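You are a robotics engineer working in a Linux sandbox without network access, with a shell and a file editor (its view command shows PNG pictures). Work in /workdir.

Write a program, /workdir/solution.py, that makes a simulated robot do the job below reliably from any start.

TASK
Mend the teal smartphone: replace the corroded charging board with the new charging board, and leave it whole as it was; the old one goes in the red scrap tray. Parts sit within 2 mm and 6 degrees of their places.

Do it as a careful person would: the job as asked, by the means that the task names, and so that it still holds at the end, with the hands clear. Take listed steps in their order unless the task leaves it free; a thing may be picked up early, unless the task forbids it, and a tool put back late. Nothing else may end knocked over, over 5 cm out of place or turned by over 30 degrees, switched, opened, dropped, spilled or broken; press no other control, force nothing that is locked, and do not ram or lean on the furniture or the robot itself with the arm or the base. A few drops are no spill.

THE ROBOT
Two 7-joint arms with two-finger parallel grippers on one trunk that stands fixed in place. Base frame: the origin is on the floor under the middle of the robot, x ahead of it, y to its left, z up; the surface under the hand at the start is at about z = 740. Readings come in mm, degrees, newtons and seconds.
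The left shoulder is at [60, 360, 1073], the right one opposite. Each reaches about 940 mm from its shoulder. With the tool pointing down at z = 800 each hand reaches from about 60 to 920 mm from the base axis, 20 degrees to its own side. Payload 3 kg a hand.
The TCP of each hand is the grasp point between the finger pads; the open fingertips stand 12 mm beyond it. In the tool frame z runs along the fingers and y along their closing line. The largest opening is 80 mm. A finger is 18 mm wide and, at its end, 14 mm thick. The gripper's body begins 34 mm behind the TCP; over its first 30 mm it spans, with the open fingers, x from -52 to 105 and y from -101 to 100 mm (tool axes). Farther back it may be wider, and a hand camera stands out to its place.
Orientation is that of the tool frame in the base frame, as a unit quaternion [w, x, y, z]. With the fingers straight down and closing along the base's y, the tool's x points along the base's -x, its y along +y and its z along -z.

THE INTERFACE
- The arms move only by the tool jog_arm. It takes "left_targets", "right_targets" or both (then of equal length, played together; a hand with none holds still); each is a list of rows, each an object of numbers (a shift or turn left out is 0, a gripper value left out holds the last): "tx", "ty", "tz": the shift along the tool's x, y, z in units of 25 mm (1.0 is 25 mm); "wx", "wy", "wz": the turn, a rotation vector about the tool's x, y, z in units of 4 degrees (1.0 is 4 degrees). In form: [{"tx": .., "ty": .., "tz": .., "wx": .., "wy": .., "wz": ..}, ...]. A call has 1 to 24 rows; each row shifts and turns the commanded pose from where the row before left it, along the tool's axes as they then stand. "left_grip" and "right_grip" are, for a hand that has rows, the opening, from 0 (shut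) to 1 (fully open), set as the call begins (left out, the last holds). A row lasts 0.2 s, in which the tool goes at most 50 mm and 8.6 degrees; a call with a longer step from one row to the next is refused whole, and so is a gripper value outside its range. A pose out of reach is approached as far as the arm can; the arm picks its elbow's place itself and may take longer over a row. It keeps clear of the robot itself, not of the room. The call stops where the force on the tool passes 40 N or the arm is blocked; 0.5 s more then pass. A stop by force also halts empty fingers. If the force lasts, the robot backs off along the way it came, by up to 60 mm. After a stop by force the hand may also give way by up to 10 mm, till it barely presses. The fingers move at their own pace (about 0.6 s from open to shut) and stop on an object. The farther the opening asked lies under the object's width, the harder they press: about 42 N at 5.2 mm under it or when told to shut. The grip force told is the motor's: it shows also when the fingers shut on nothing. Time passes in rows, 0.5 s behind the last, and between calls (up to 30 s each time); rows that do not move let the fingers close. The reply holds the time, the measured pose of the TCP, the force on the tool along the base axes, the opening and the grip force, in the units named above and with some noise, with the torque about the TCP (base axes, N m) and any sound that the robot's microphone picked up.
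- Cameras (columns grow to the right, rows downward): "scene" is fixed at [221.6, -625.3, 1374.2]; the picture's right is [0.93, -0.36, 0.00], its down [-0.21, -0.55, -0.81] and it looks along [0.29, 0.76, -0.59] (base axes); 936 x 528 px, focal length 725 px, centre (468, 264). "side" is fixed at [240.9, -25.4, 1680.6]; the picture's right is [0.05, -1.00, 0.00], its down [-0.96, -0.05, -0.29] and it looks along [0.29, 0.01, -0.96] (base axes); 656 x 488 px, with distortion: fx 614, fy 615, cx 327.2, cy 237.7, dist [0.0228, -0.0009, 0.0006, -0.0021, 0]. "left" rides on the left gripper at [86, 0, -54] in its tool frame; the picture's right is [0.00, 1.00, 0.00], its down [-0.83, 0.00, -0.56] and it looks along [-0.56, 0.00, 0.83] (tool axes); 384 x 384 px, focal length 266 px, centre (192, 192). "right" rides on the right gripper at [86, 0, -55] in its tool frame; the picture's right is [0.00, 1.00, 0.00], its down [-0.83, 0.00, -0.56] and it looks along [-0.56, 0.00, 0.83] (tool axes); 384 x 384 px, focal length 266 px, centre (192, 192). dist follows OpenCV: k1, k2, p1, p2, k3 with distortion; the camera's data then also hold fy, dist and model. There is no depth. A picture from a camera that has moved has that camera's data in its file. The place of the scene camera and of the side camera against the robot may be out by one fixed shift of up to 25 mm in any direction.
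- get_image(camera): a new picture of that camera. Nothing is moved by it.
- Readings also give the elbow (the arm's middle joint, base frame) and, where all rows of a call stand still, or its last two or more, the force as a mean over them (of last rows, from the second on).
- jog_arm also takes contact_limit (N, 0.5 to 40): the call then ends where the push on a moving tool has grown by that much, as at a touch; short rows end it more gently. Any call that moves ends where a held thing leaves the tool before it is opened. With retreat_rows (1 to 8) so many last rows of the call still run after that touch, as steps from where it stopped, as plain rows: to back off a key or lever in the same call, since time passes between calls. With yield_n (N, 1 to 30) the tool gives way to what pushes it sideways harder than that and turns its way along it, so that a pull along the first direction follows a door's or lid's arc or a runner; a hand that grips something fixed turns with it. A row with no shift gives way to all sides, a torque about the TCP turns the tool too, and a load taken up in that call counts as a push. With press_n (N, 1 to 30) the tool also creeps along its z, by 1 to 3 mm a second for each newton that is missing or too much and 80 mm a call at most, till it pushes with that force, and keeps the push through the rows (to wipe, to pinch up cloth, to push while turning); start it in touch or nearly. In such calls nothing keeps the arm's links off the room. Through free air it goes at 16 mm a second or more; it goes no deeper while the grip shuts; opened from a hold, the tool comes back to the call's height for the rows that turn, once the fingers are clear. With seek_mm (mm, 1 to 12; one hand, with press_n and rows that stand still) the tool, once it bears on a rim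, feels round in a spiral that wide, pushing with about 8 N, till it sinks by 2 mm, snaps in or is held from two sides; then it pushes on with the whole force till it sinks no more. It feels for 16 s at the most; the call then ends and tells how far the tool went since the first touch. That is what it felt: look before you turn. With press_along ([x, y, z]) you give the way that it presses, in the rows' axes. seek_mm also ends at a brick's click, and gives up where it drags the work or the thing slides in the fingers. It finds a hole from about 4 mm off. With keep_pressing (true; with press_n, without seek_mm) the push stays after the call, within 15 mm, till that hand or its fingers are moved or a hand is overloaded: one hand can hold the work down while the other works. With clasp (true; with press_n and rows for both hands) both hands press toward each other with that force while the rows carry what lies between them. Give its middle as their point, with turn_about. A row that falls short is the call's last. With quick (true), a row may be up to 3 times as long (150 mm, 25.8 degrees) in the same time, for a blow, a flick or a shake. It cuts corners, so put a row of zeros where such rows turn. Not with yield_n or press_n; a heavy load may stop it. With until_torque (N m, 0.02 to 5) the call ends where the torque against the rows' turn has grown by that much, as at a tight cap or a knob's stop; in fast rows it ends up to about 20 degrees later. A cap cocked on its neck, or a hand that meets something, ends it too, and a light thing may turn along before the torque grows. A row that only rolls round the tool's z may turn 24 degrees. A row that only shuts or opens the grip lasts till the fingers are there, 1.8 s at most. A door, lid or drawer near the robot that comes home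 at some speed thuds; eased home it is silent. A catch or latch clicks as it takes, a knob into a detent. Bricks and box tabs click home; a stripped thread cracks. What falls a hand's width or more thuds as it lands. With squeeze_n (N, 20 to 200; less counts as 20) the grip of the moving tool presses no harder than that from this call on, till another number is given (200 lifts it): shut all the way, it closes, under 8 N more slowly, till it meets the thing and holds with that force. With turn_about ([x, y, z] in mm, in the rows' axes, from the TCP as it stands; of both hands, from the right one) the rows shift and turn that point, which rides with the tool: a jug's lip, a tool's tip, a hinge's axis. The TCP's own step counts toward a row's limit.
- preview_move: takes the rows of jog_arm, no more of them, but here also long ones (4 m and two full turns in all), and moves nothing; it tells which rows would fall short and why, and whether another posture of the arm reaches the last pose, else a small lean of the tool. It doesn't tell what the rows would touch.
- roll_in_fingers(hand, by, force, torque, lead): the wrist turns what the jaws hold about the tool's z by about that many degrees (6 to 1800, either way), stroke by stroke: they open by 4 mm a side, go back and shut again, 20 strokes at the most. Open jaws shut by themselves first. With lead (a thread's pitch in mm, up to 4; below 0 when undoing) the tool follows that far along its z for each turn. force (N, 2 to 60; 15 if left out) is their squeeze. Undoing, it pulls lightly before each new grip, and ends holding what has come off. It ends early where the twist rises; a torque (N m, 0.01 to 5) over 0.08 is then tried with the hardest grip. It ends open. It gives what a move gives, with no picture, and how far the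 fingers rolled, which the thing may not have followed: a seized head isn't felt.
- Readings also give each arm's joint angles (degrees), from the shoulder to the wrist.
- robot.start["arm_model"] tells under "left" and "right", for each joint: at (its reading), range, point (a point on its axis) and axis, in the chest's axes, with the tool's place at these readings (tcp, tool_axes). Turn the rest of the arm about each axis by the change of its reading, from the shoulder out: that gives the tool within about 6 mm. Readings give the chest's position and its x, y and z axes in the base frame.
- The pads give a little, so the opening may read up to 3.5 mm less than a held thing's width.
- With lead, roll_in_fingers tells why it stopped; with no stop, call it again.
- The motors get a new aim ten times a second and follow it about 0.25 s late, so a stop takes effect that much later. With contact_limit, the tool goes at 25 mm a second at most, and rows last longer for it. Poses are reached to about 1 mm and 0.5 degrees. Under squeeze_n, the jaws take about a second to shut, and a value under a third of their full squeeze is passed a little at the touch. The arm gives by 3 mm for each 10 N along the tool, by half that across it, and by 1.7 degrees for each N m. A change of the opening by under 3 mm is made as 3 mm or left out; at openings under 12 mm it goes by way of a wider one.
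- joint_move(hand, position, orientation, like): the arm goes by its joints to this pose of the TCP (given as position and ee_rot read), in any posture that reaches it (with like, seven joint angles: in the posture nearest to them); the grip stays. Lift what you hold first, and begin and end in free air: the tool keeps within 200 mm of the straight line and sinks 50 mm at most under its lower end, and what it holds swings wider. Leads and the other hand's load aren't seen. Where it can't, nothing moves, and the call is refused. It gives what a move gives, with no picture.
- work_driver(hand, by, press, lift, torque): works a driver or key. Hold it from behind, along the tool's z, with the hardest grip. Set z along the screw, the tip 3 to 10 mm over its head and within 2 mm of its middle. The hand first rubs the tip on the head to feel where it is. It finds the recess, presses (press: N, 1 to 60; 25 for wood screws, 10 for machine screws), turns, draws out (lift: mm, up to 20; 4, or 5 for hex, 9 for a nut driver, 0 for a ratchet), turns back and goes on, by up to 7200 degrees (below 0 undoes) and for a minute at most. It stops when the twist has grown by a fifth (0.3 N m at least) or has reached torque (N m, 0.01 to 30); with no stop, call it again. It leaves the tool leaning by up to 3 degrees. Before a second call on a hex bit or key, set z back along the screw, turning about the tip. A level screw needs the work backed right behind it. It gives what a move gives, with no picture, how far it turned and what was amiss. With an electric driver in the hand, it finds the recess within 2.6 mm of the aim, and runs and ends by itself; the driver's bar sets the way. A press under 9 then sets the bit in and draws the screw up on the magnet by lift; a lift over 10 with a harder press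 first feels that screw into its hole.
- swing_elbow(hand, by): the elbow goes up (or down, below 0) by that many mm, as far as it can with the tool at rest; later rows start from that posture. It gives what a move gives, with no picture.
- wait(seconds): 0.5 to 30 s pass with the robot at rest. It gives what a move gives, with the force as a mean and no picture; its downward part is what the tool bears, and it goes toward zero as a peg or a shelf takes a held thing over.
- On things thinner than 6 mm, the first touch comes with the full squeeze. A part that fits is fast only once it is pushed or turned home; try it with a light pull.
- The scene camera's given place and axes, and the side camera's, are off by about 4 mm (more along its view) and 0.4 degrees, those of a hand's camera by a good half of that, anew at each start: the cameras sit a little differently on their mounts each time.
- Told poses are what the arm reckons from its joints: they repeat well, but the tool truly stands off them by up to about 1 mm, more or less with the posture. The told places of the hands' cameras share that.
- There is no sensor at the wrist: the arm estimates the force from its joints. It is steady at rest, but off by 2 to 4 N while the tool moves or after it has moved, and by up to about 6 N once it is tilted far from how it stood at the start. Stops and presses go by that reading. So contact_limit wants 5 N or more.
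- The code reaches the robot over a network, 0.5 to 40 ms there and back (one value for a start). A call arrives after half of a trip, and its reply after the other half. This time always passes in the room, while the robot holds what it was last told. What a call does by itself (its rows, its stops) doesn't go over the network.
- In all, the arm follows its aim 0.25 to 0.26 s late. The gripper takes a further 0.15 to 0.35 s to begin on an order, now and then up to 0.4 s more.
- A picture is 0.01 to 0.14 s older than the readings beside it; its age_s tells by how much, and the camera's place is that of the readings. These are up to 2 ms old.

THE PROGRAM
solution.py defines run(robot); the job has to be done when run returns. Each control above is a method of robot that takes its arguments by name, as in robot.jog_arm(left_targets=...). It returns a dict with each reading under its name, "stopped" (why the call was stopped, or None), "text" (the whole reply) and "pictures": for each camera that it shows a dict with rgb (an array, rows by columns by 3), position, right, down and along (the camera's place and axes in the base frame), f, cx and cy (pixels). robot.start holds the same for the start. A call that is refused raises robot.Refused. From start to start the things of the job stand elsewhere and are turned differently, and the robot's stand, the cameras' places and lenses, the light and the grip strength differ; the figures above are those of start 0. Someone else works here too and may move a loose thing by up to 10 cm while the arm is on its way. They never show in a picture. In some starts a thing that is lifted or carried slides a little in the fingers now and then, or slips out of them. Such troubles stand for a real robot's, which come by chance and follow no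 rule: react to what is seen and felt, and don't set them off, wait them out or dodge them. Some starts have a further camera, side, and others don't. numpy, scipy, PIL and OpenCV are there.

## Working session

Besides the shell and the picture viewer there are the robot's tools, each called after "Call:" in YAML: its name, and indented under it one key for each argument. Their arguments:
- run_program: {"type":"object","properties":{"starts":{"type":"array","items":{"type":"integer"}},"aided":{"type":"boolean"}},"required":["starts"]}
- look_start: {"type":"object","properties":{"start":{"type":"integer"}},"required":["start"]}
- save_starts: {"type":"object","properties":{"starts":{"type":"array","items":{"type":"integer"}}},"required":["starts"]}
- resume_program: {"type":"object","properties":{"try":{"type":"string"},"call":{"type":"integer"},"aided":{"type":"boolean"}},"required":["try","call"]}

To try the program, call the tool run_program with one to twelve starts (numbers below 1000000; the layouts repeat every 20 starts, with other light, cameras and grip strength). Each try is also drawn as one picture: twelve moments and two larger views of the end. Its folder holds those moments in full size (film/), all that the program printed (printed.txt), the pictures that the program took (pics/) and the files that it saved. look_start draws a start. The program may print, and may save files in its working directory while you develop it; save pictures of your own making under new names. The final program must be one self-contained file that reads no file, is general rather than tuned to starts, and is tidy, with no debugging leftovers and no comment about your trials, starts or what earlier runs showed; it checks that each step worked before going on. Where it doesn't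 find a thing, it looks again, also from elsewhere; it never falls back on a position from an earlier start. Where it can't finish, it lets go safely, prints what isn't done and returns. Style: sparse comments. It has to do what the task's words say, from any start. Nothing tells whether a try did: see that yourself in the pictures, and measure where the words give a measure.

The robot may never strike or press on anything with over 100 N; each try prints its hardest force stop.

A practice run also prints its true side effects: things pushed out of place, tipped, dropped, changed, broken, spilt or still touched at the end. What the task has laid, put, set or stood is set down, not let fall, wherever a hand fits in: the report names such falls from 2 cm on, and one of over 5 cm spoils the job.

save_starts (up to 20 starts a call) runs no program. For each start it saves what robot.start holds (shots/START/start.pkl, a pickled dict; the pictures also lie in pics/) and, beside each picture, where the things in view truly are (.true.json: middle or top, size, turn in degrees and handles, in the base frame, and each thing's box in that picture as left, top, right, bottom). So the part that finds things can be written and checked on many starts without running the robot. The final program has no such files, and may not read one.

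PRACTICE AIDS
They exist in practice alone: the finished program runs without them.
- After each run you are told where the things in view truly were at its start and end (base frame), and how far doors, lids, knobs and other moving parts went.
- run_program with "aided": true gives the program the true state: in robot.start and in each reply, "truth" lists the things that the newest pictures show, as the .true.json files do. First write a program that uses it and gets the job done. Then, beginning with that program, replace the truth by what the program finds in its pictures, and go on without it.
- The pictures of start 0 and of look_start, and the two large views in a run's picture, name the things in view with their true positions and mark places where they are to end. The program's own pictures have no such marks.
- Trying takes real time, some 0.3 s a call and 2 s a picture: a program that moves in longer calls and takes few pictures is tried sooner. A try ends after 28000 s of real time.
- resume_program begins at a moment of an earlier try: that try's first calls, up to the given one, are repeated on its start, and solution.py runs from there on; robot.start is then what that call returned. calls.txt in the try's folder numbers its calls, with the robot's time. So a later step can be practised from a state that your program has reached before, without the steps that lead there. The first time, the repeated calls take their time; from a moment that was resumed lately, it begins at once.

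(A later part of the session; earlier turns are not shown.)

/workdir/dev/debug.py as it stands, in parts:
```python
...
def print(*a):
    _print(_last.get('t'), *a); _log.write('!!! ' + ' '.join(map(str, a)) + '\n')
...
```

Call:
run_program:
  starts: [88,74,96,97,98,99,100,101,102,103,104,105]

```text
start 88: the program ran to its end; ended at 254 s after 246 calls; force stops 0; side effects: none; picture: runs/040_start88/film.png
truly, at the start (base frame, mm): new charging board middle [430.0, 55.0, 755.0], turned -90.0 degrees; teal housing middle [480.0, 190.0, 768.0], turned -90.0 degrees; mend scrap top [408.0, -39.0, 750.0], turned -157.0 degrees; red scrap tray middle [408.0, -39.0, 756.0], turned -157.0 degrees; clamped smartphone middle [480.0, 190.0, 758.0], turned -90.0 degrees; cream job board middle [450.0, 190.0, 759.0], turned -90.0 degrees; smartphone leaflet middle [760.0, 156.0, 873.0], turned -82.0 degrees
truly, at the end (base frame, mm): new charging board middle [430.0, 190.0, 767.0], turned -90.0 degrees; teal housing middle [480.0, 190.0, 768.0], turned -90.0 degrees; corroded charging board middle [410.0, -39.0, 752.0], turned -90.0 degrees; mend scrap top [408.0, -39.0, 750.0], turned -157.0 degrees; clamped smartphone middle [480.0, 190.0, 758.0], turned -90.0 degrees; cream job board middle [450.0, 190.0, 759.0], turned -90.0 degrees
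246.2 The phone is mended.
sounds ['pop', 'pop', 'snap', 'snap']

start 74: the program ran to its end; ended at 350 s after 344 calls; force stops 0; side effects: none; picture: runs/040_start74/film.png
truly, at the start (base frame, mm): new charging board middle [630.0, -95.0, 755.0], turned -90.0 degrees; teal housing middle [680.0, 40.0, 768.0], turned -90.0 degrees; mend scrap top [714.0, -120.0, 750.0], turned -76.0 degrees; cream job board middle [650.0, 40.0, 759.0], turned -90.0 degrees; clamped smartphone middle [680.0, 40.0, 758.0], turned -90.0 degrees; red scrap tray middle [714.0, -120.0, 756.0], turned -76.0 degrees
truly, at the end (base frame, mm): new charging board middle [630.0, 41.0, 767.0], turned -90.0 degrees; teal housing middle [680.0, 41.0, 768.0], turned -90.0 degrees; corroded charging board middle [714.0, -120.0, 752.0], turned -90.0 degrees; mend scrap top [714.0, -120.0, 750.0], turned -76.0 degrees
184.8 the speaker slipped out; trying again
209.0 the speaker needs a better grip; trying again
341.0 The phone is mended.
sounds ['pop', 'pop', 'snap', 'snap']

start 96: the program ran to its end; ended at 277 s after 285 calls; force stops 0; side effects: none; picture: runs/040_start96/film.png
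truly, at the start (base frame, mm): new charging board middle [530.0, 5.0, 755.0], turned -90.0 degrees; teal housing middle [580.0, 140.0, 768.0], turned -90.0 degrees; mend scrap top [605.0, -105.0, 750.0], turned -90.0 degrees; red scrap tray middle [605.0, -105.0, 756.0], turned -90.0 degrees; cream job board middle [550.0, 140.0, 759.0], turned -90.0 degrees; clamped smartphone middle [580.0, 140.0, 758.0], turned -90.0 degrees; smartphone leaflet middle [845.0, 187.0, 873.0], turned -91.0 degrees
truly, at the end (base frame, mm): new charging board middle [530.0, 140.0, 767.0], turned -90.0 degrees; teal housing middle [580.0, 140.0, 768.0], turned -90.0 degrees; corroded charging board middle [604.0, -103.0, 752.0], turned -90.0 degrees; mend scrap top [605.0, -105.0, 750.0], turned -90.0 degrees
269.6 The phone is mended.
sounds ['pop', 'pop', 'snap', 'snap']

start 97: the program ran to its end; ended at 282 s after 275 calls; force stops 0; side effects: none; picture: runs/040_start97/film.png
truly, at the start (base frame, mm): new charging board middle [530.0, 55.0, 755.0], turned -90.0 degrees; teal housing middle [580.0, 190.0, 768.0], turned -90.0 degrees; mend scrap top [605.0, -55.0, 750.0], turned -90.0 degrees; red scrap tray middle [605.0, -55.0, 756.0], turned -90.0 degrees; clamped smartphone middle [580.0, 190.0, 758.0], turned -90.0 degrees; cream job board middle [550.0, 190.0, 759.0], turned -90.0 degrees
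truly, at the end (base frame, mm): new charging board middle [529.0, 190.0, 767.0], turned -90.0 degrees; teal housing middle [580.0, 190.0, 768.0], turned -90.0 degrees; corroded charging board middle [605.0, -56.0, 752.0], turned -90.0 degrees; mend scrap top [605.0, -55.0, 750.0], turned -90.0 degrees; cream job board middle [550.0, 190.0, 759.0], turned -90.0 degrees; clamped smartphone middle [580.0, 190.0, 758.0], turned -90.0 degrees
274.4 The phone is mended.
sounds ['pop', 'pop', 'snap', 'snap']

start 98: the program ran to its end; ended at 276 s after 259 calls; force stops 0; side effects: none; picture: runs/040_start98/film.png
truly, at the start (base frame, mm): new charging board middle [580.0, -95.0, 755.0], turned -90.0 degrees; teal housing middle [630.0, 40.0, 768.0], turned -90.0 degrees; mend scrap top [667.0, -109.0, 750.0], turned -147.0 degrees; red scrap tray middle [667.0, -109.0, 756.0], turned -147.0 degrees; clamped smartphone middle [630.0, 40.0, 758.0], turned -90.0 degrees; cream job board middle [600.0, 40.0, 759.0], turned -90.0 degrees
truly, at the end (base frame, mm): new charging board middle [580.0, 41.0, 767.0], turned -90.0 degrees; teal housing middle [630.0, 41.0, 768.0], turned -90.0 degrees; corroded charging board middle [675.0, -114.0, 752.0], turned -92.0 degrees; mend scrap top [673.0, -113.0, 750.0], turned -149.0 degrees
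268.1 The phone is mended.
sounds ['pop', 'pop', 'snap', 'snap']

start 99: the program ran to its end; ended at 275 s after 283 calls; force stops 0; side effects: none; picture: runs/040_start99/film.png
truly, at the start (base frame, mm): new charging board middle [480.0, -45.0, 755.0], turned -90.0 degrees; teal housing middle [530.0, 90.0, 768.0], turned -90.0 degrees; mend scrap top [563.0, -84.0, 750.0], turned 111.0 degrees; clamped smartphone middle [530.0, 90.0, 758.0], turned -90.0 degrees; cream job board middle [500.0, 90.0, 759.0], turned -90.0 degrees; red scrap tray middle [563.0, -84.0, 756.0], turned 111.0 degrees; smartphone leaflet middle [807.0, 91.0, 873.0], turned -84.0 degrees
truly, at the end (base frame, mm): new charging board middle [479.0, 89.0, 767.0], turned -90.0 degrees; teal housing middle [530.0, 90.0, 768.0], turned -90.0 degrees; corroded charging board middle [563.0, -86.0, 752.0], turned -90.0 degrees; mend scrap top [563.0, -84.0, 750.0], turned 111.0 degrees
267.7 The phone is mended.
sounds ['pop', 'pop', 'snap', 'snap']

start 100: the program ran to its end; ended at 320 s after 336 calls; force stops 0; side effects: none; picture: runs/040_start100/film.png
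truly, at the start (base frame, mm): new charging board middle [480.0, -95.0, 755.0], turned -90.0 degrees; teal housing middle [530.0, 40.0, 768.0], turned -90.0 degrees; mend scrap top [555.0, -205.0, 750.0], turned -90.0 degrees; red scrap tray middle [555.0, -205.0, 756.0], turned -90.0 degrees; clamped smartphone middle [530.0, 40.0, 758.0], turned -90.0 degrees; cream job board middle [500.0, 40.0, 759.0], turned -90.0 degrees; smartphone leaflet middle [813.0, 42.0, 873.0], turned -96.0 degrees
truly, at the end (base frame, mm): new charging board middle [480.0, 41.0, 767.0], turned -90.0 degrees; teal housing middle [531.0, 41.0, 768.0], turned -90.0 degrees; corroded charging board middle [557.0, -204.0, 752.0], turned -90.0 degrees; mend scrap top [555.0, -205.0, 750.0], turned -90.0 degrees; red scrap tray middle [555.0, -205.0, 756.0], turned -90.0 degrees
311.9 The phone is mended.
sounds ['pop', 'pop', 'snap', 'snap']

start 101: the program ran to its end; ended at 302 s after 306 calls; force stops 0; side effects: none; picture: runs/040_start101/film.png
truly, at the start (base frame, mm): new charging board middle [480.0, -45.0, 755.0], turned -90.0 degrees; teal housing middle [530.0, 90.0, 768.0], turned -90.0 degrees; mend scrap top [557.0, -50.0, 750.0], turned -5.0 degrees; clamped smartphone middle [530.0, 90.0, 758.0], turned -90.0 degrees; cream job board middle [500.0, 90.0, 759.0], turned -90.0 degrees; red scrap tray middle [557.0, -50.0, 756.0], turned -5.0 degrees
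truly, at the end (base frame, mm): new charging board middle [480.0, 90.0, 767.0], turned -90.0 degrees; teal housing middle [530.0, 90.0, 768.0], turned -90.0 degrees; corroded charging board middle [572.0, -54.0, 752.0], turned -86.0 degrees; mend scrap top [570.0, -53.0, 750.0], turned -1.0 degrees
294.9 The phone is mended.
sounds ['pop', 'pop', 'snap', 'snap']

start 102: the program ran to its end; ended at 286 s after 273 calls; force stops 0; side effects: none; picture: runs/040_start102/film.png
truly, at the start (base frame, mm): new charging board middle [430.0, 5.0, 755.0], turned -90.0 degrees; teal housing middle [480.0, 140.0, 768.0], turned -90.0 degrees; mend scrap top [505.0, -105.0, 750.0], turned -90.0 degrees; clamped smartphone middle [480.0, 140.0, 758.0], turned -90.0 degrees; red scrap tray middle [505.0, -105.0, 756.0], turned -90.0 degrees; cream job board middle [450.0, 140.0, 759.0], turned -90.0 degrees; smartphone leaflet middle [735.0, 37.0, 873.0], turned -88.0 degrees
truly, at the end (base frame, mm): new charging board middle [429.0, 141.0, 767.0], turned -90.0 degrees; teal housing middle [480.0, 141.0, 768.0], turned -90.0 degrees; corroded charging board middle [504.0, -105.0, 752.0], turned -90.0 degrees; mend scrap top [505.0, -105.0, 750.0], turned -90.0 degrees; clamped smartphone middle [480.0, 141.0, 758.0], turned -90.0 degrees; cream job board middle [450.0, 140.0, 759.0], turned -90.0 degrees; white usb lead middle [537.0, 753.0, 742.0]
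279.5 The phone is mended.
sounds ['pop', 'pop', 'snap', 'pop', 'snap', 'snap']

start 103: the program ran to its end; ended at 331 s after 328 calls; force stops 0; side effects: none; picture: runs/040_start103/film.png
truly, at the start (base frame, mm): new charging board middle [580.0, -45.0, 755.0], turned -90.0 degrees; teal housing middle [630.0, 90.0, 768.0], turned -90.0 degrees; mend scrap top [601.0, -140.0, 750.0], turned -109.0 degrees; clamped smartphone middle [630.0, 90.0, 758.0], turned -90.0 degrees; cream job board middle [600.0, 90.0, 759.0], turned -90.0 degrees; red scrap tray middle [601.0, -140.0, 756.0], turned -109.0 degrees; smartphone leaflet middle [886.0, 156.0, 873.0], turned -91.0 degrees
truly, at the end (base frame, mm): new charging board middle [579.0, 92.0, 767.0], turned -90.0 degrees; teal housing middle [630.0, 92.0, 768.0], turned -90.0 degrees; corroded charging board middle [601.0, -141.0, 752.0], turned -90.0 degrees; mend scrap top [601.0, -140.0, 750.0], turned -109.0 degrees
237.7 the battery slipped out; trying again
323.9 The phone is mended.
sounds ['pop', 'pop', 'snap', 'snap']

start 104: the program ran to its end; ended at 264 s after 255 calls; force stops 0; side effects: none; picture: runs/040_start104/film.png
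truly, at the start (base frame, mm): new charging board middle [430.0, 55.0, 755.0], turned -90.0 degrees; teal housing middle [480.0, 190.0, 768.0], turned -90.0 degrees; mend scrap top [511.0, 4.0, 750.0], turned 8.0 degrees; red scrap tray middle [511.0, 4.0, 756.0], turned 8.0 degrees; smartphone leaflet middle [732.0, 75.0, 873.0], turned -92.0 degrees; clamped smartphone middle [480.0, 190.0, 758.0], turned -90.0 degrees; cream job board middle [450.0, 190.0, 759.0], turned -90.0 degrees; white usb lead middle [537.0, 803.0, 742.0]
truly, at the end (base frame, mm): new charging board middle [429.0, 188.0, 767.0], turned -89.0 degrees; teal housing middle [480.0, 188.0, 768.0], turned -89.0 degrees; corroded charging board middle [511.0, 4.0, 752.0], turned -90.0 degrees; mend scrap top [511.0, 4.0, 750.0], turned 8.0 degrees; clamped smartphone middle [480.0, 188.0, 758.0], turned -90.0 degrees; cream job board middle [450.0, 190.0, 759.0], turned -90.0 degrees
256.8 The phone is mended.
sounds ['pop', 'pop', 'snap', 'snap']

start 105: the program ran to its end; ended at 320 s after 339 calls; force stops 0; side effects: none; picture: runs/040_start105/film.png
truly, at the start (base frame, mm): new charging board middle [580.0, 5.0, 755.0], turned -90.0 degrees; teal housing middle [630.0, 140.0, 768.0], turned -90.0 degrees; mend scrap top [646.0, -34.0, 750.0], turned 98.0 degrees; clamped smartphone middle [630.0, 140.0, 758.0], turned -90.0 degrees; red scrap tray middle [646.0, -34.0, 756.0], turned 98.0 degrees; cream job board middle [600.0, 140.0, 759.0], turned -90.0 degrees; smartphone leaflet middle [885.0, 190.0, 873.0], turned -88.0 degrees
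truly, at the end (base frame, mm): new charging board middle [580.0, 140.0, 767.0], turned -90.0 degrees; teal housing middle [630.0, 140.0, 768.0], turned -90.0 degrees; corroded charging board middle [656.0, -38.0, 752.0], turned -89.0 degrees; mend scrap top [655.0, -36.0, 750.0], turned 99.0 degrees
313.5 The phone is mended.
sounds ['pop', 'pop', 'snap', 'snap']
```

```bash
cd /workdir; for f in runs/040_start*/log.txt; do echo -n "${f:14:4} "; awk '/align battery/{f=1; printf "z=%s ", $NF} f&&/ lower /{printf "low=%s ", $(NF-1)} f&&/ seek /{printf "[%s] ", $0} f&&/fit battery/{l=$0} /looks_seated battery/{print l; exit}' $f | sed -E 's/ +/ /g; s/pic[0-9]+ fit battery//' | cut -c1-220; done; grep -B4 -A8 "heard: pop" runs/040_start102/log.txt | sed -n 14,48p | cut -c1-150
```

```text
100/ z=779.57 low=0.63  [(522.1,39.1,766.4 y0.1 t0.0) 0.82] d=[ 0.36 -0.38 -0.01 0. 0.03 -0.02]
101/ z=780.41 low=0.29  [(519.7,90.4,766.1 y-0.0 t0.0) 0.82] d=[-0.22 0.08 0.08 -0.01 -0.05 -0.05]
102/ z=779.17 low=1.53 [231.1 #214 seek -> None [472.1 140.4 778.7] F=-2.9]  [(471.0,139.7,765.6 y-0.4 t0.0) 0.84] d=[-0.35 -0.06 -0.01 0.01 0. -0.71]
103/ z=780.36 low=0.74  [(620.8,91.2,766.4 y0.0 t0.0) 0.81] d=[-0.23 0.37 -0.01 -0.01 -0.02 -0.02]
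104/ z=779.49 low=0.91  [(471.2,190.9,766.1 y0.1 t0.0) 0.82] d=[-0.09 0.06 -0.03 -0.01 -0.02 0.03]
105/ z=779.92 low=0.58  [(622.0,139.1,765.8 y0.1 t0.0) 0.81] d=[ 0.58 0.04 -0.06 0.01 0.02 0. ]
74/l z=779.27 low=0.83  [(671.2,40.3,765.7 y0.3 t0.0) 0.83] d=[-0.04 -0.11 -0.03 0.01 0.02 0.22]
88/l z=779.77 low=0.53  [(472.9,189.4,766.4 y0.4 t0.0) 0.82] d=[ 0.35 -0.11 0.03 0.01 0.01 -0.01]
96/l z=779.44 low=0.66  [(570.9,140.5,765.8 y0.1 t0.0) 0.84] d=[ 0.38 -0.43 -0.01 0.01 0.03 -0.04]
97/l z=779.95 low=2.95 [239.2 #236 seek -> None [571.1 190.6 779. ] F=1.0]  [(571.6,190.9,766.1 y0.1 t0.0) 0.84] d=[ 0.06 0.24 -0.04 -0.01 0.04 0.23]
98/l z=779.83 low=0.27  [(621.3,39.3,766.1 y-0.2 t0.0) 0.82] d=[ 0.21 0.07 0.04 -0.01 -0. -0.22]
99/l z=780.46 low=0.34  [(521.1,90.6,766.2 y0.3 t0.0) 0.84] d=[-0.16 0.29 -0.05 0.03 0.01 -0.1 ]
--
69.7 #67 reach_for speaker (431.2,139.9,764.5 y0.3 t0.0) -> [(431.4,139.9,764.6 y0.3 t0.0) (431.4,139.9,777.9 y0.3 t0.0) span50 open62 plain=True clea
72.1 #70 settle (431.4,139.9,785.9 y0.3 t0.0) 0.60 -> None err=[-0.01  0.52  0.02 -0.11 -0.    0.44]
73.8 #71 lower 777.92 0.60 [ 0.  0. -1.] -> -0.12 F=0.4
75.1 #72 grip 0 20 -> None w=49.1 z=777.8
76.6    ['heard: pop'] stopped=None z=790.2 F=[-0.5, 2.3, -0.4] w=49.1
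76.6 #73 pick speaker (431.2,139.9,764.5 y0.3 t0.0) -> True 
82.3 #77 lower 759.10 0.60 -> -0.20 F=-0.4
84.3 #79 lay speaker (364.5,111.6,745.8 y0.3 t0.0) -> None 
      pic21 find speaker [(362.5,111.4,745.5 y0.6 t1.7) 0.93]
      pic21 fit speaker [(362.9,111.3,745.3 y0.3 t3.6) 0.94] d=[ 0.38 -0.01 -0.23 -0.07 -1.95 -0.35]
      pic21 fit speaker [(362.4,111.3,745.5 y0.2 t0.0) 0.83] d=[-0.17 -0.01 -0.25  0.   -0.04 -0.44]
85.5 #81 measure  speaker (363.8,112.3,745.8 y-0.1 t0.0) -> [(362.4,111.3,745.5 y0.2 t0.0) True] 
85.5 #81 locate speaker -> (362.4,111.3,745.5 y0.2 t0.0) 
--
211.8 #210 settle (472.3,140.4,785.9 y0.5 t0.3) 0.30 -> None err=[ 0.01 -0.36  0.67 -0.02  0.11 -0.11]
      pic46 fit phone [(480.6,140.0,745.6 y0.4 t0.0) 0.86] d=[-0.09  0.02  0.04  0.02  0.02  0.05]
211.8 #211 align battery (0.2,-0.1,13.6 y0.1 t0.6) [0 0] -> 779.17 
214.2 #213 lower 778.17 -> 1.53 F=6.7
231.1    ['heard: pop'] stopped=None z=778.7 F=[2.8, 1.0, -2.9] w=44.9
231.1 #214 seek  -> None [472.1 140.4 778.7] F=-2.9
232.2    ['heard: snap'] stopped=None z=778.7 F=[0.0, 1.4, -0.6] w=51.9
      pic47 fit phone [(480.3,139.8,745.6 y0.3 t0.0) 0.86] d=[-0.25 -0.17  0.06 -0.03 -0.02 -0.14]
      pic47 fit battery [(471.0,139.7,765.6 y-0.4 t0.0) 0.84] d=[-0.35 -0.06 -0.01  0.01  0.   -0.71]
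234.4 #218 looks_seated battery -> True 
234.4 #218 install battery -> None 
      pic48 find housing [(490.1,255.0,745.8 y0.2 t0.4) 0.97]
      pic48 fit housing [(490.1,255.0,745.8 y0.3 t0.5) 0.98] d=[ 0.   -0.   -0.01  0.11 -0.02  0.  ]
```

```bash
cd /workdir; cp dev/main_036.py dev/main.py; cp dev/main.py solution.py; sed -i "/_trace(Hand, 'seek'/d" dev/debug.py; cmp solution.py runs/036_start84/solution.py && echo same-as-036; grep -c seek solution.py
```

```text
same-as-036
0
```

Call:
run_program:
  starts: [106,107,108,109,110,111,112,113,114,115,116,117]

```text
start 106: the program ran to its end; ended at 269 s after 266 calls; force stops 0; side effects: none; picture: runs/041_start106/film.png
truly, at the start (base frame, mm): new charging board middle [580.0, 5.0, 755.0], turned -90.0 degrees; teal housing middle [630.0, 140.0, 768.0], turned -90.0 degrees; mend scrap top [662.0, -2.0, 750.0], turned 163.0 degrees; red scrap tray middle [662.0, -2.0, 756.0], turned 163.0 degrees; cream job board middle [600.0, 140.0, 759.0], turned -90.0 degrees; clamped smartphone middle [630.0, 140.0, 758.0], turned -90.0 degrees
truly, at the end (base frame, mm): new charging board middle [579.0, 140.0, 767.0], turned -90.0 degrees; teal housing middle [630.0, 140.0, 768.0], turned -90.0 degrees; corroded charging board middle [664.0, -3.0, 752.0], turned -90.0 degrees; mend scrap top [662.0, -2.0, 750.0], turned 163.0 degrees
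the speaker slipped out; trying again
The phone is mended.

start 107: the program ran to its end; ended at 269 s after 269 calls; force stops 0; side effects: none; picture: runs/041_start107/film.png
truly, at the start (base frame, mm): new charging board middle [530.0, 5.0, 755.0], turned -90.0 degrees; teal housing middle [580.0, 140.0, 768.0], turned -90.0 degrees; mend scrap top [615.0, 8.0, 750.0], turned 20.0 degrees; red scrap tray middle [615.0, 8.0, 756.0], turned 20.0 degrees; cream job board middle [550.0, 140.0, 759.0], turned -90.0 degrees; clamped smartphone middle [580.0, 140.0, 758.0], turned -90.0 degrees
truly, at the end (base frame, mm): new charging board middle [529.0, 139.0, 767.0], turned -90.0 degrees; teal housing middle [580.0, 140.0, 768.0], turned -90.0 degrees; corroded charging board middle [616.0, 7.0, 752.0], turned -90.0 degrees; mend scrap top [615.0, 8.0, 750.0], turned 20.0 degrees
The phone is mended.

start 108: the program ran to its end; ended at 281 s after 286 calls; force stops 0; side effects: none; picture: runs/041_start108/film.png
truly, at the start (base frame, mm): new charging board middle [430.0, 55.0, 755.0], turned -90.0 degrees; teal housing middle [480.0, 190.0, 768.0], turned -90.0 degrees; mend scrap top [408.0, -39.0, 750.0], turned -157.0 degrees; red scrap tray middle [408.0, -39.0, 756.0], turned -157.0 degrees; clamped smartphone middle [480.0, 190.0, 758.0], turned -90.0 degrees; cream job board middle [450.0, 190.0, 759.0], turned -90.0 degrees; smartphone leaflet middle [760.0, 156.0, 873.0], turned -82.0 degrees
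truly, at the end (base frame, mm): new charging board middle [430.0, 189.0, 767.0], turned -90.0 degrees; teal housing middle [480.0, 190.0, 768.0], turned -90.0 degrees; corroded charging board middle [409.0, -38.0, 752.0], turned -90.0 degrees; mend scrap top [408.0, -39.0, 750.0], turned -157.0 degrees; clamped smartphone middle [480.0, 190.0, 758.0], turned -90.0 degrees; cream job board middle [450.0, 190.0, 759.0], turned -90.0 degrees
The phone is mended.

start 109: the program ran to its end; ended at 308 s after 318 calls; force stops 1, the hardest at 40 N; side effects: none; picture: runs/041_start109/film.png
truly, at the start (base frame, mm): new charging board middle [530.0, -45.0, 755.0], turned -90.0 degrees; teal housing middle [580.0, 90.0, 768.0], turned -90.0 degrees; mend scrap top [617.0, -82.0, 750.0], turned -86.0 degrees; red scrap tray middle [617.0, -82.0, 756.0], turned -86.0 degrees; clamped smartphone middle [580.0, 90.0, 758.0], turned -90.0 degrees; cream job board middle [550.0, 90.0, 759.0], turned -90.0 degrees; smartphone leaflet middle [833.0, 164.0, 873.0], turned -92.0 degrees
truly, at the end (base frame, mm): new charging board middle [530.0, 90.0, 767.0], turned -90.0 degrees; teal housing middle [580.0, 90.0, 768.0], turned -90.0 degrees; corroded charging board middle [617.0, -82.0, 752.0], turned -90.0 degrees; mend scrap top [617.0, -82.0, 750.0], turned -86.0 degrees
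The phone is mended.

start 110: the program ran to its end; ended at 317 s after 330 calls; force stops 0; side effects: none; picture: runs/041_start110/film.png
truly, at the start (base frame, mm): new charging board middle [530.0, -95.0, 755.0], turned -90.0 degrees; teal housing middle [580.0, 40.0, 768.0], turned -90.0 degrees; mend scrap top [519.0, -183.0, 750.0], turned -162.0 degrees; clamped smartphone middle [580.0, 40.0, 758.0], turned -90.0 degrees; cream job board middle [550.0, 40.0, 759.0], turned -90.0 degrees; red scrap tray middle [519.0, -183.0, 756.0], turned -162.0 degrees; smartphone leaflet middle [853.0, 28.0, 873.0], turned -95.0 degrees
truly, at the end (base frame, mm): new charging board middle [529.0, 42.0, 767.0], turned -90.0 degrees; teal housing middle [580.0, 43.0, 768.0], turned -90.0 degrees; corroded charging board middle [520.0, -182.0, 752.0], turned -90.0 degrees; mend scrap top [519.0, -183.0, 750.0], turned -162.0 degrees; red scrap tray middle [519.0, -183.0, 756.0], turned -162.0 degrees; white usb lead middle [637.0, 653.0, 742.0]
the battery slipped out; trying again
The phone is mended.

start 111: the program ran to its end; ended at 324 s after 352 calls; force stops 0; side effects: none; picture: runs/041_start111/film.png
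truly, at the start (base frame, mm): new charging board middle [530.0, 55.0, 755.0], turned -90.0 degrees; teal housing middle [580.0, 190.0, 768.0], turned -90.0 degrees; mend scrap top [605.0, -55.0, 750.0], turned -90.0 degrees; red scrap tray middle [605.0, -55.0, 756.0], turned -90.0 degrees; clamped smartphone middle [580.0, 190.0, 758.0], turned -90.0 degrees; cream job board middle [550.0, 190.0, 759.0], turned -90.0 degrees; smartphone leaflet middle [838.0, 106.0, 873.0], turned -92.0 degrees
truly, at the end (base frame, mm): new charging board middle [530.0, 190.0, 767.0], turned -90.0 degrees; teal housing middle [580.0, 190.0, 768.0], turned -90.0 degrees; corroded charging board middle [606.0, -54.0, 752.0], turned -90.0 degrees; mend scrap top [605.0, -55.0, 750.0], turned -90.0 degrees; cream job board middle [550.0, 190.0, 759.0], turned -90.0 degrees; clamped smartphone middle [580.0, 190.0, 758.0], turned -90.0 degrees
The phone is mended.

start 112: the program ran to its end; ended at 267 s after 256 calls; force stops 0; side effects: none; picture: runs/041_start112/film.png
truly, at the start (base frame, mm): new charging board middle [530.0, 5.0, 755.0], turned -90.0 degrees; teal housing middle [580.0, 140.0, 768.0], turned -90.0 degrees; mend scrap top [614.0, 10.0, 750.0], turned -32.0 degrees; red scrap tray middle [614.0, 10.0, 756.0], turned -32.0 degrees; clamped smartphone middle [580.0, 140.0, 758.0], turned -90.0 degrees; cream job board middle [550.0, 140.0, 759.0], turned -90.0 degrees; smartphone leaflet middle [847.0, 185.0, 873.0], turned -94.0 degrees
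truly, at the end (base frame, mm): new charging board middle [530.0, 140.0, 767.0], turned -90.0 degrees; teal housing middle [580.0, 140.0, 768.0], turned -90.0 degrees; corroded charging board middle [624.0, 15.0, 752.0], turned -87.0 degrees; mend scrap top [623.0, 13.0, 750.0], turned -29.0 degrees
The phone is mended.

start 113: the program ran to its end; ended at 315 s after 312 calls; force stops 0; side effects: none; picture: runs/041_start113/film.png
truly, at the start (base frame, mm): new charging board middle [630.0, 55.0, 755.0], turned -90.0 degrees; teal housing middle [680.0, 190.0, 768.0], turned -90.0 degrees; mend scrap top [705.0, -55.0, 750.0], turned -90.0 degrees; cream job board middle [650.0, 190.0, 759.0], turned -90.0 degrees; clamped smartphone middle [680.0, 190.0, 758.0], turned -90.0 degrees; red scrap tray middle [705.0, -55.0, 756.0], turned -90.0 degrees
truly, at the end (base frame, mm): new charging board middle [630.0, 189.0, 767.0], turned -90.0 degrees; teal housing middle [680.0, 189.0, 768.0], turned -90.0 degrees; corroded charging board middle [707.0, -55.0, 752.0], turned -84.0 degrees; mend scrap top [705.0, -55.0, 750.0], turned -90.0 degrees
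the corroded board slipped out; trying again
The phone is mended.

start 114: the program ran to its end; ended at 286 s after 286 calls; force stops 0; side effects: none; picture: runs/041_start114/film.png
truly, at the start (base frame, mm): new charging board middle [630.0, -95.0, 755.0], turned -90.0 degrees; teal housing middle [680.0, 40.0, 768.0], turned -90.0 degrees; mend scrap top [714.0, -120.0, 750.0], turned -76.0 degrees; red scrap tray middle [714.0, -120.0, 756.0], turned -76.0 degrees; cream job board middle [650.0, 40.0, 759.0], turned -90.0 degrees; clamped smartphone middle [680.0, 40.0, 758.0], turned -90.0 degrees
truly, at the end (base frame, mm): new charging board middle [630.0, 40.0, 767.0], turned -90.0 degrees; teal housing middle [680.0, 41.0, 768.0], turned -90.0 degrees; corroded charging board middle [714.0, -119.0, 752.0], turned -90.0 degrees; mend scrap top [714.0, -120.0, 750.0], turned -76.0 degrees
The phone is mended.

start 115: the program ran to its end; ended at 279 s after 268 calls; force stops 0; side effects: none; picture: runs/041_start115/film.png
truly, at the start (base frame, mm): new charging board middle [580.0, 55.0, 755.0], turned -90.0 degrees; teal housing middle [630.0, 190.0, 768.0], turned -90.0 degrees; mend scrap top [655.0, -55.0, 750.0], turned -90.0 degrees; red scrap tray middle [655.0, -55.0, 756.0], turned -90.0 degrees; cream job board middle [600.0, 190.0, 759.0], turned -90.0 degrees; clamped smartphone middle [630.0, 190.0, 758.0], turned -90.0 degrees
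truly, at the end (base frame, mm): new charging board middle [580.0, 190.0, 767.0], turned -90.0 degrees; teal housing middle [630.0, 190.0, 768.0], turned -90.0 degrees; corroded charging board middle [657.0, -55.0, 752.0], turned -90.0 degrees; mend scrap top [655.0, -55.0, 750.0], turned -90.0 degrees; cream job board middle [600.0, 190.0, 759.0], turned -90.0 degrees
The phone is mended.

start 116: the program ran to its end; ended at 289 s after 286 calls; force stops 0; side effects: none; picture: runs/041_start116/film.png
truly, at the start (base frame, mm): new charging board middle [530.0, 5.0, 755.0], turned -90.0 degrees; teal housing middle [580.0, 140.0, 768.0], turned -90.0 degrees; mend scrap top [605.0, -105.0, 750.0], turned -90.0 degrees; red scrap tray middle [605.0, -105.0, 756.0], turned -90.0 degrees; clamped smartphone middle [580.0, 140.0, 758.0], turned -90.0 degrees; cream job board middle [550.0, 140.0, 759.0], turned -90.0 degrees; smartphone leaflet middle [845.0, 188.0, 873.0], turned -91.0 degrees
truly, at the end (base frame, mm): new charging board middle [529.0, 140.0, 767.0], turned -90.0 degrees; teal housing middle [580.0, 140.0, 768.0], turned -90.0 degrees; corroded charging board middle [605.0, -106.0, 752.0], turned -90.0 degrees; mend scrap top [605.0, -105.0, 750.0], turned -90.0 degrees
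The phone is mended.

start 117: the program ran to its end; ended at 275 s after 268 calls; force stops 0; side effects: none; picture: runs/041_start117/film.png
truly, at the start (base frame, mm): new charging board middle [530.0, 55.0, 755.0], turned -90.0 degrees; teal housing middle [580.0, 190.0, 768.0], turned -90.0 degrees; mend scrap top [605.0, -55.0, 750.0], turned -90.0 degrees; red scrap tray middle [605.0, -55.0, 756.0], turned -90.0 degrees; clamped smartphone middle [580.0, 190.0, 758.0], turned -90.0 degrees; cream job board middle [550.0, 190.0, 759.0], turned -90.0 degrees
truly, at the end (base frame, mm): new charging board middle [530.0, 192.0, 767.0], turned -90.0 degrees; teal housing middle [580.0, 192.0, 768.0], turned -90.0 degrees; corroded charging board middle [606.0, -55.0, 752.0], turned -90.0 degrees; mend scrap top [605.0, -55.0, 750.0], turned -90.0 degrees; cream job board middle [550.0, 190.0, 759.0], turned -90.0 degrees; clamped smartphone middle [580.0, 192.0, 758.0], turned -90.0 degrees
The phone is mended.
```

```bash
cd /workdir; python3 - <<'E'
import glob,cv2,numpy as np
tiles=[]
for d in sorted(glob.glob('runs/036_start*'))+sorted(glob.glob('runs/041_start*')):
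    pick=None
    for f in sorted(glob.glob(d+'/pics/*_left.png')+glob.glob(d+'/pics/*_right.png')):
        im=cv2.imread(f); c=im[70:150,130:260].astype(float); b,g,r=c[...,0],c[...,1],c[...,2]
        orange=((r>1.7*b)&(r>1.2*g)&(r<2.3*g)&(r>60)).mean()
        m=im[150:230,160:225].astype(float).mean((0,1))
        if orange>0.04 and np.ptp(m)<0.25*m.mean(): pick=f
    im=cv2.imread(pick)[40:320,90:300]; im=np.clip(im*(110/np.median(cv2.imread(pick))),0,255).astype(np.uint8).copy()
    cv2.putText(im,d.split('start')[1],(3,14),0,0.5,(0,255,255),1); tiles.append(im)
cv2.imwrite('pics/z.png',np.vstack([np.hstack(tiles[i:i+8]) for i in range(0,24,8)]))
E
cmp solution.py runs/041_start117/solution.py && echo final-is-tested-file
```

```text
final-is-tested-file[ WARN:0@3.227] global loadsave.cpp:275 findDecoder imread_(''): can't open/read file: check file path/integrity
Traceback (most recent call last):
  File "<stdin>", line 10, in <module>
TypeError: 'NoneType' object is not subscriptable
```

View /workdir/pics/z.png

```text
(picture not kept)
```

```bash
cd /workdir; python3 - <<'E'
import glob,cv2,numpy as np,os
tiles=[]
def teal(f):
    b,g,r=cv2.imread(f)[130:200,165:220].astype(float).mean((0,1)); return r<0.85*g and r<0.92*b
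for d in sorted(glob.glob('runs/036_start*'))+sorted(glob.glob('runs/041_start*')):
    fs=sorted(glob.glob(d+'/pics/*_left.png')+glob.glob(d+'/pics/*_right.png'),key=lambda f:int(os.path.basename(f).split('_')[0]))
    t=[teal(f) for f in fs]; i=next(i for i in range(2*len(fs)//3,len(fs)-2) if t[i] and t[i+1])
    full=cv2.imread(fs[i-1]); im=np.clip(full[40:320,90:300]*(110/np.median(full)),0,255).astype(np.uint8).copy()
    cv2.putText(im,d.split('start')[1],(3,14),0,0.5,(0,255,255),1); tiles.append(im)
cv2.imwrite('pics/seated.png',np.vstack([np.hstack(tiles[i:i+8]) for i in range(0,24,8)])); print(len(tiles))
E
```

```text
24
```

View /workdir/pics/seated.png

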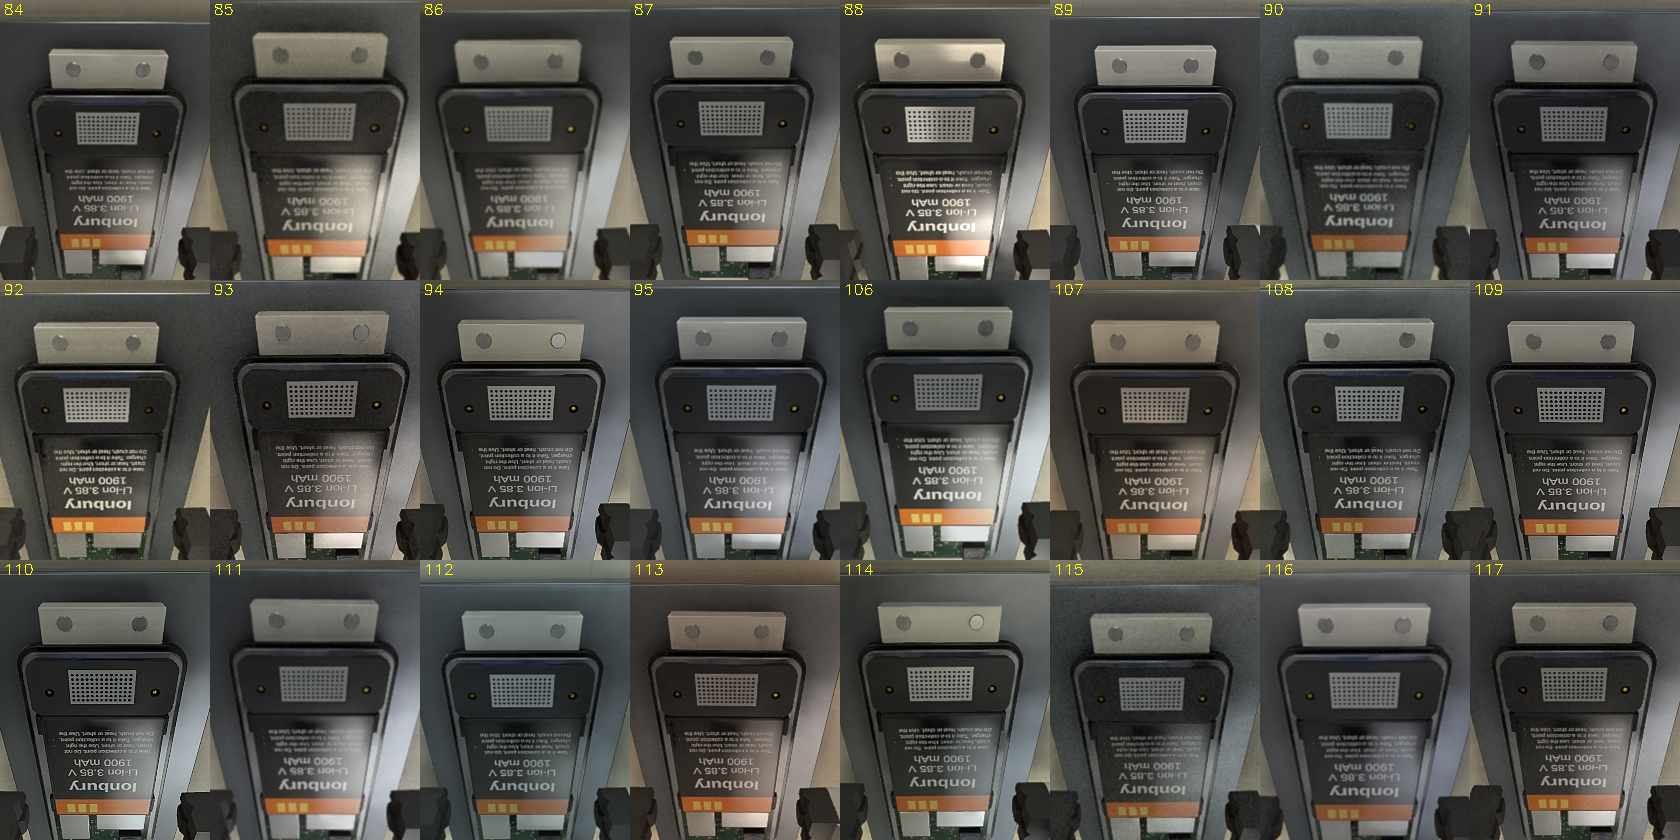

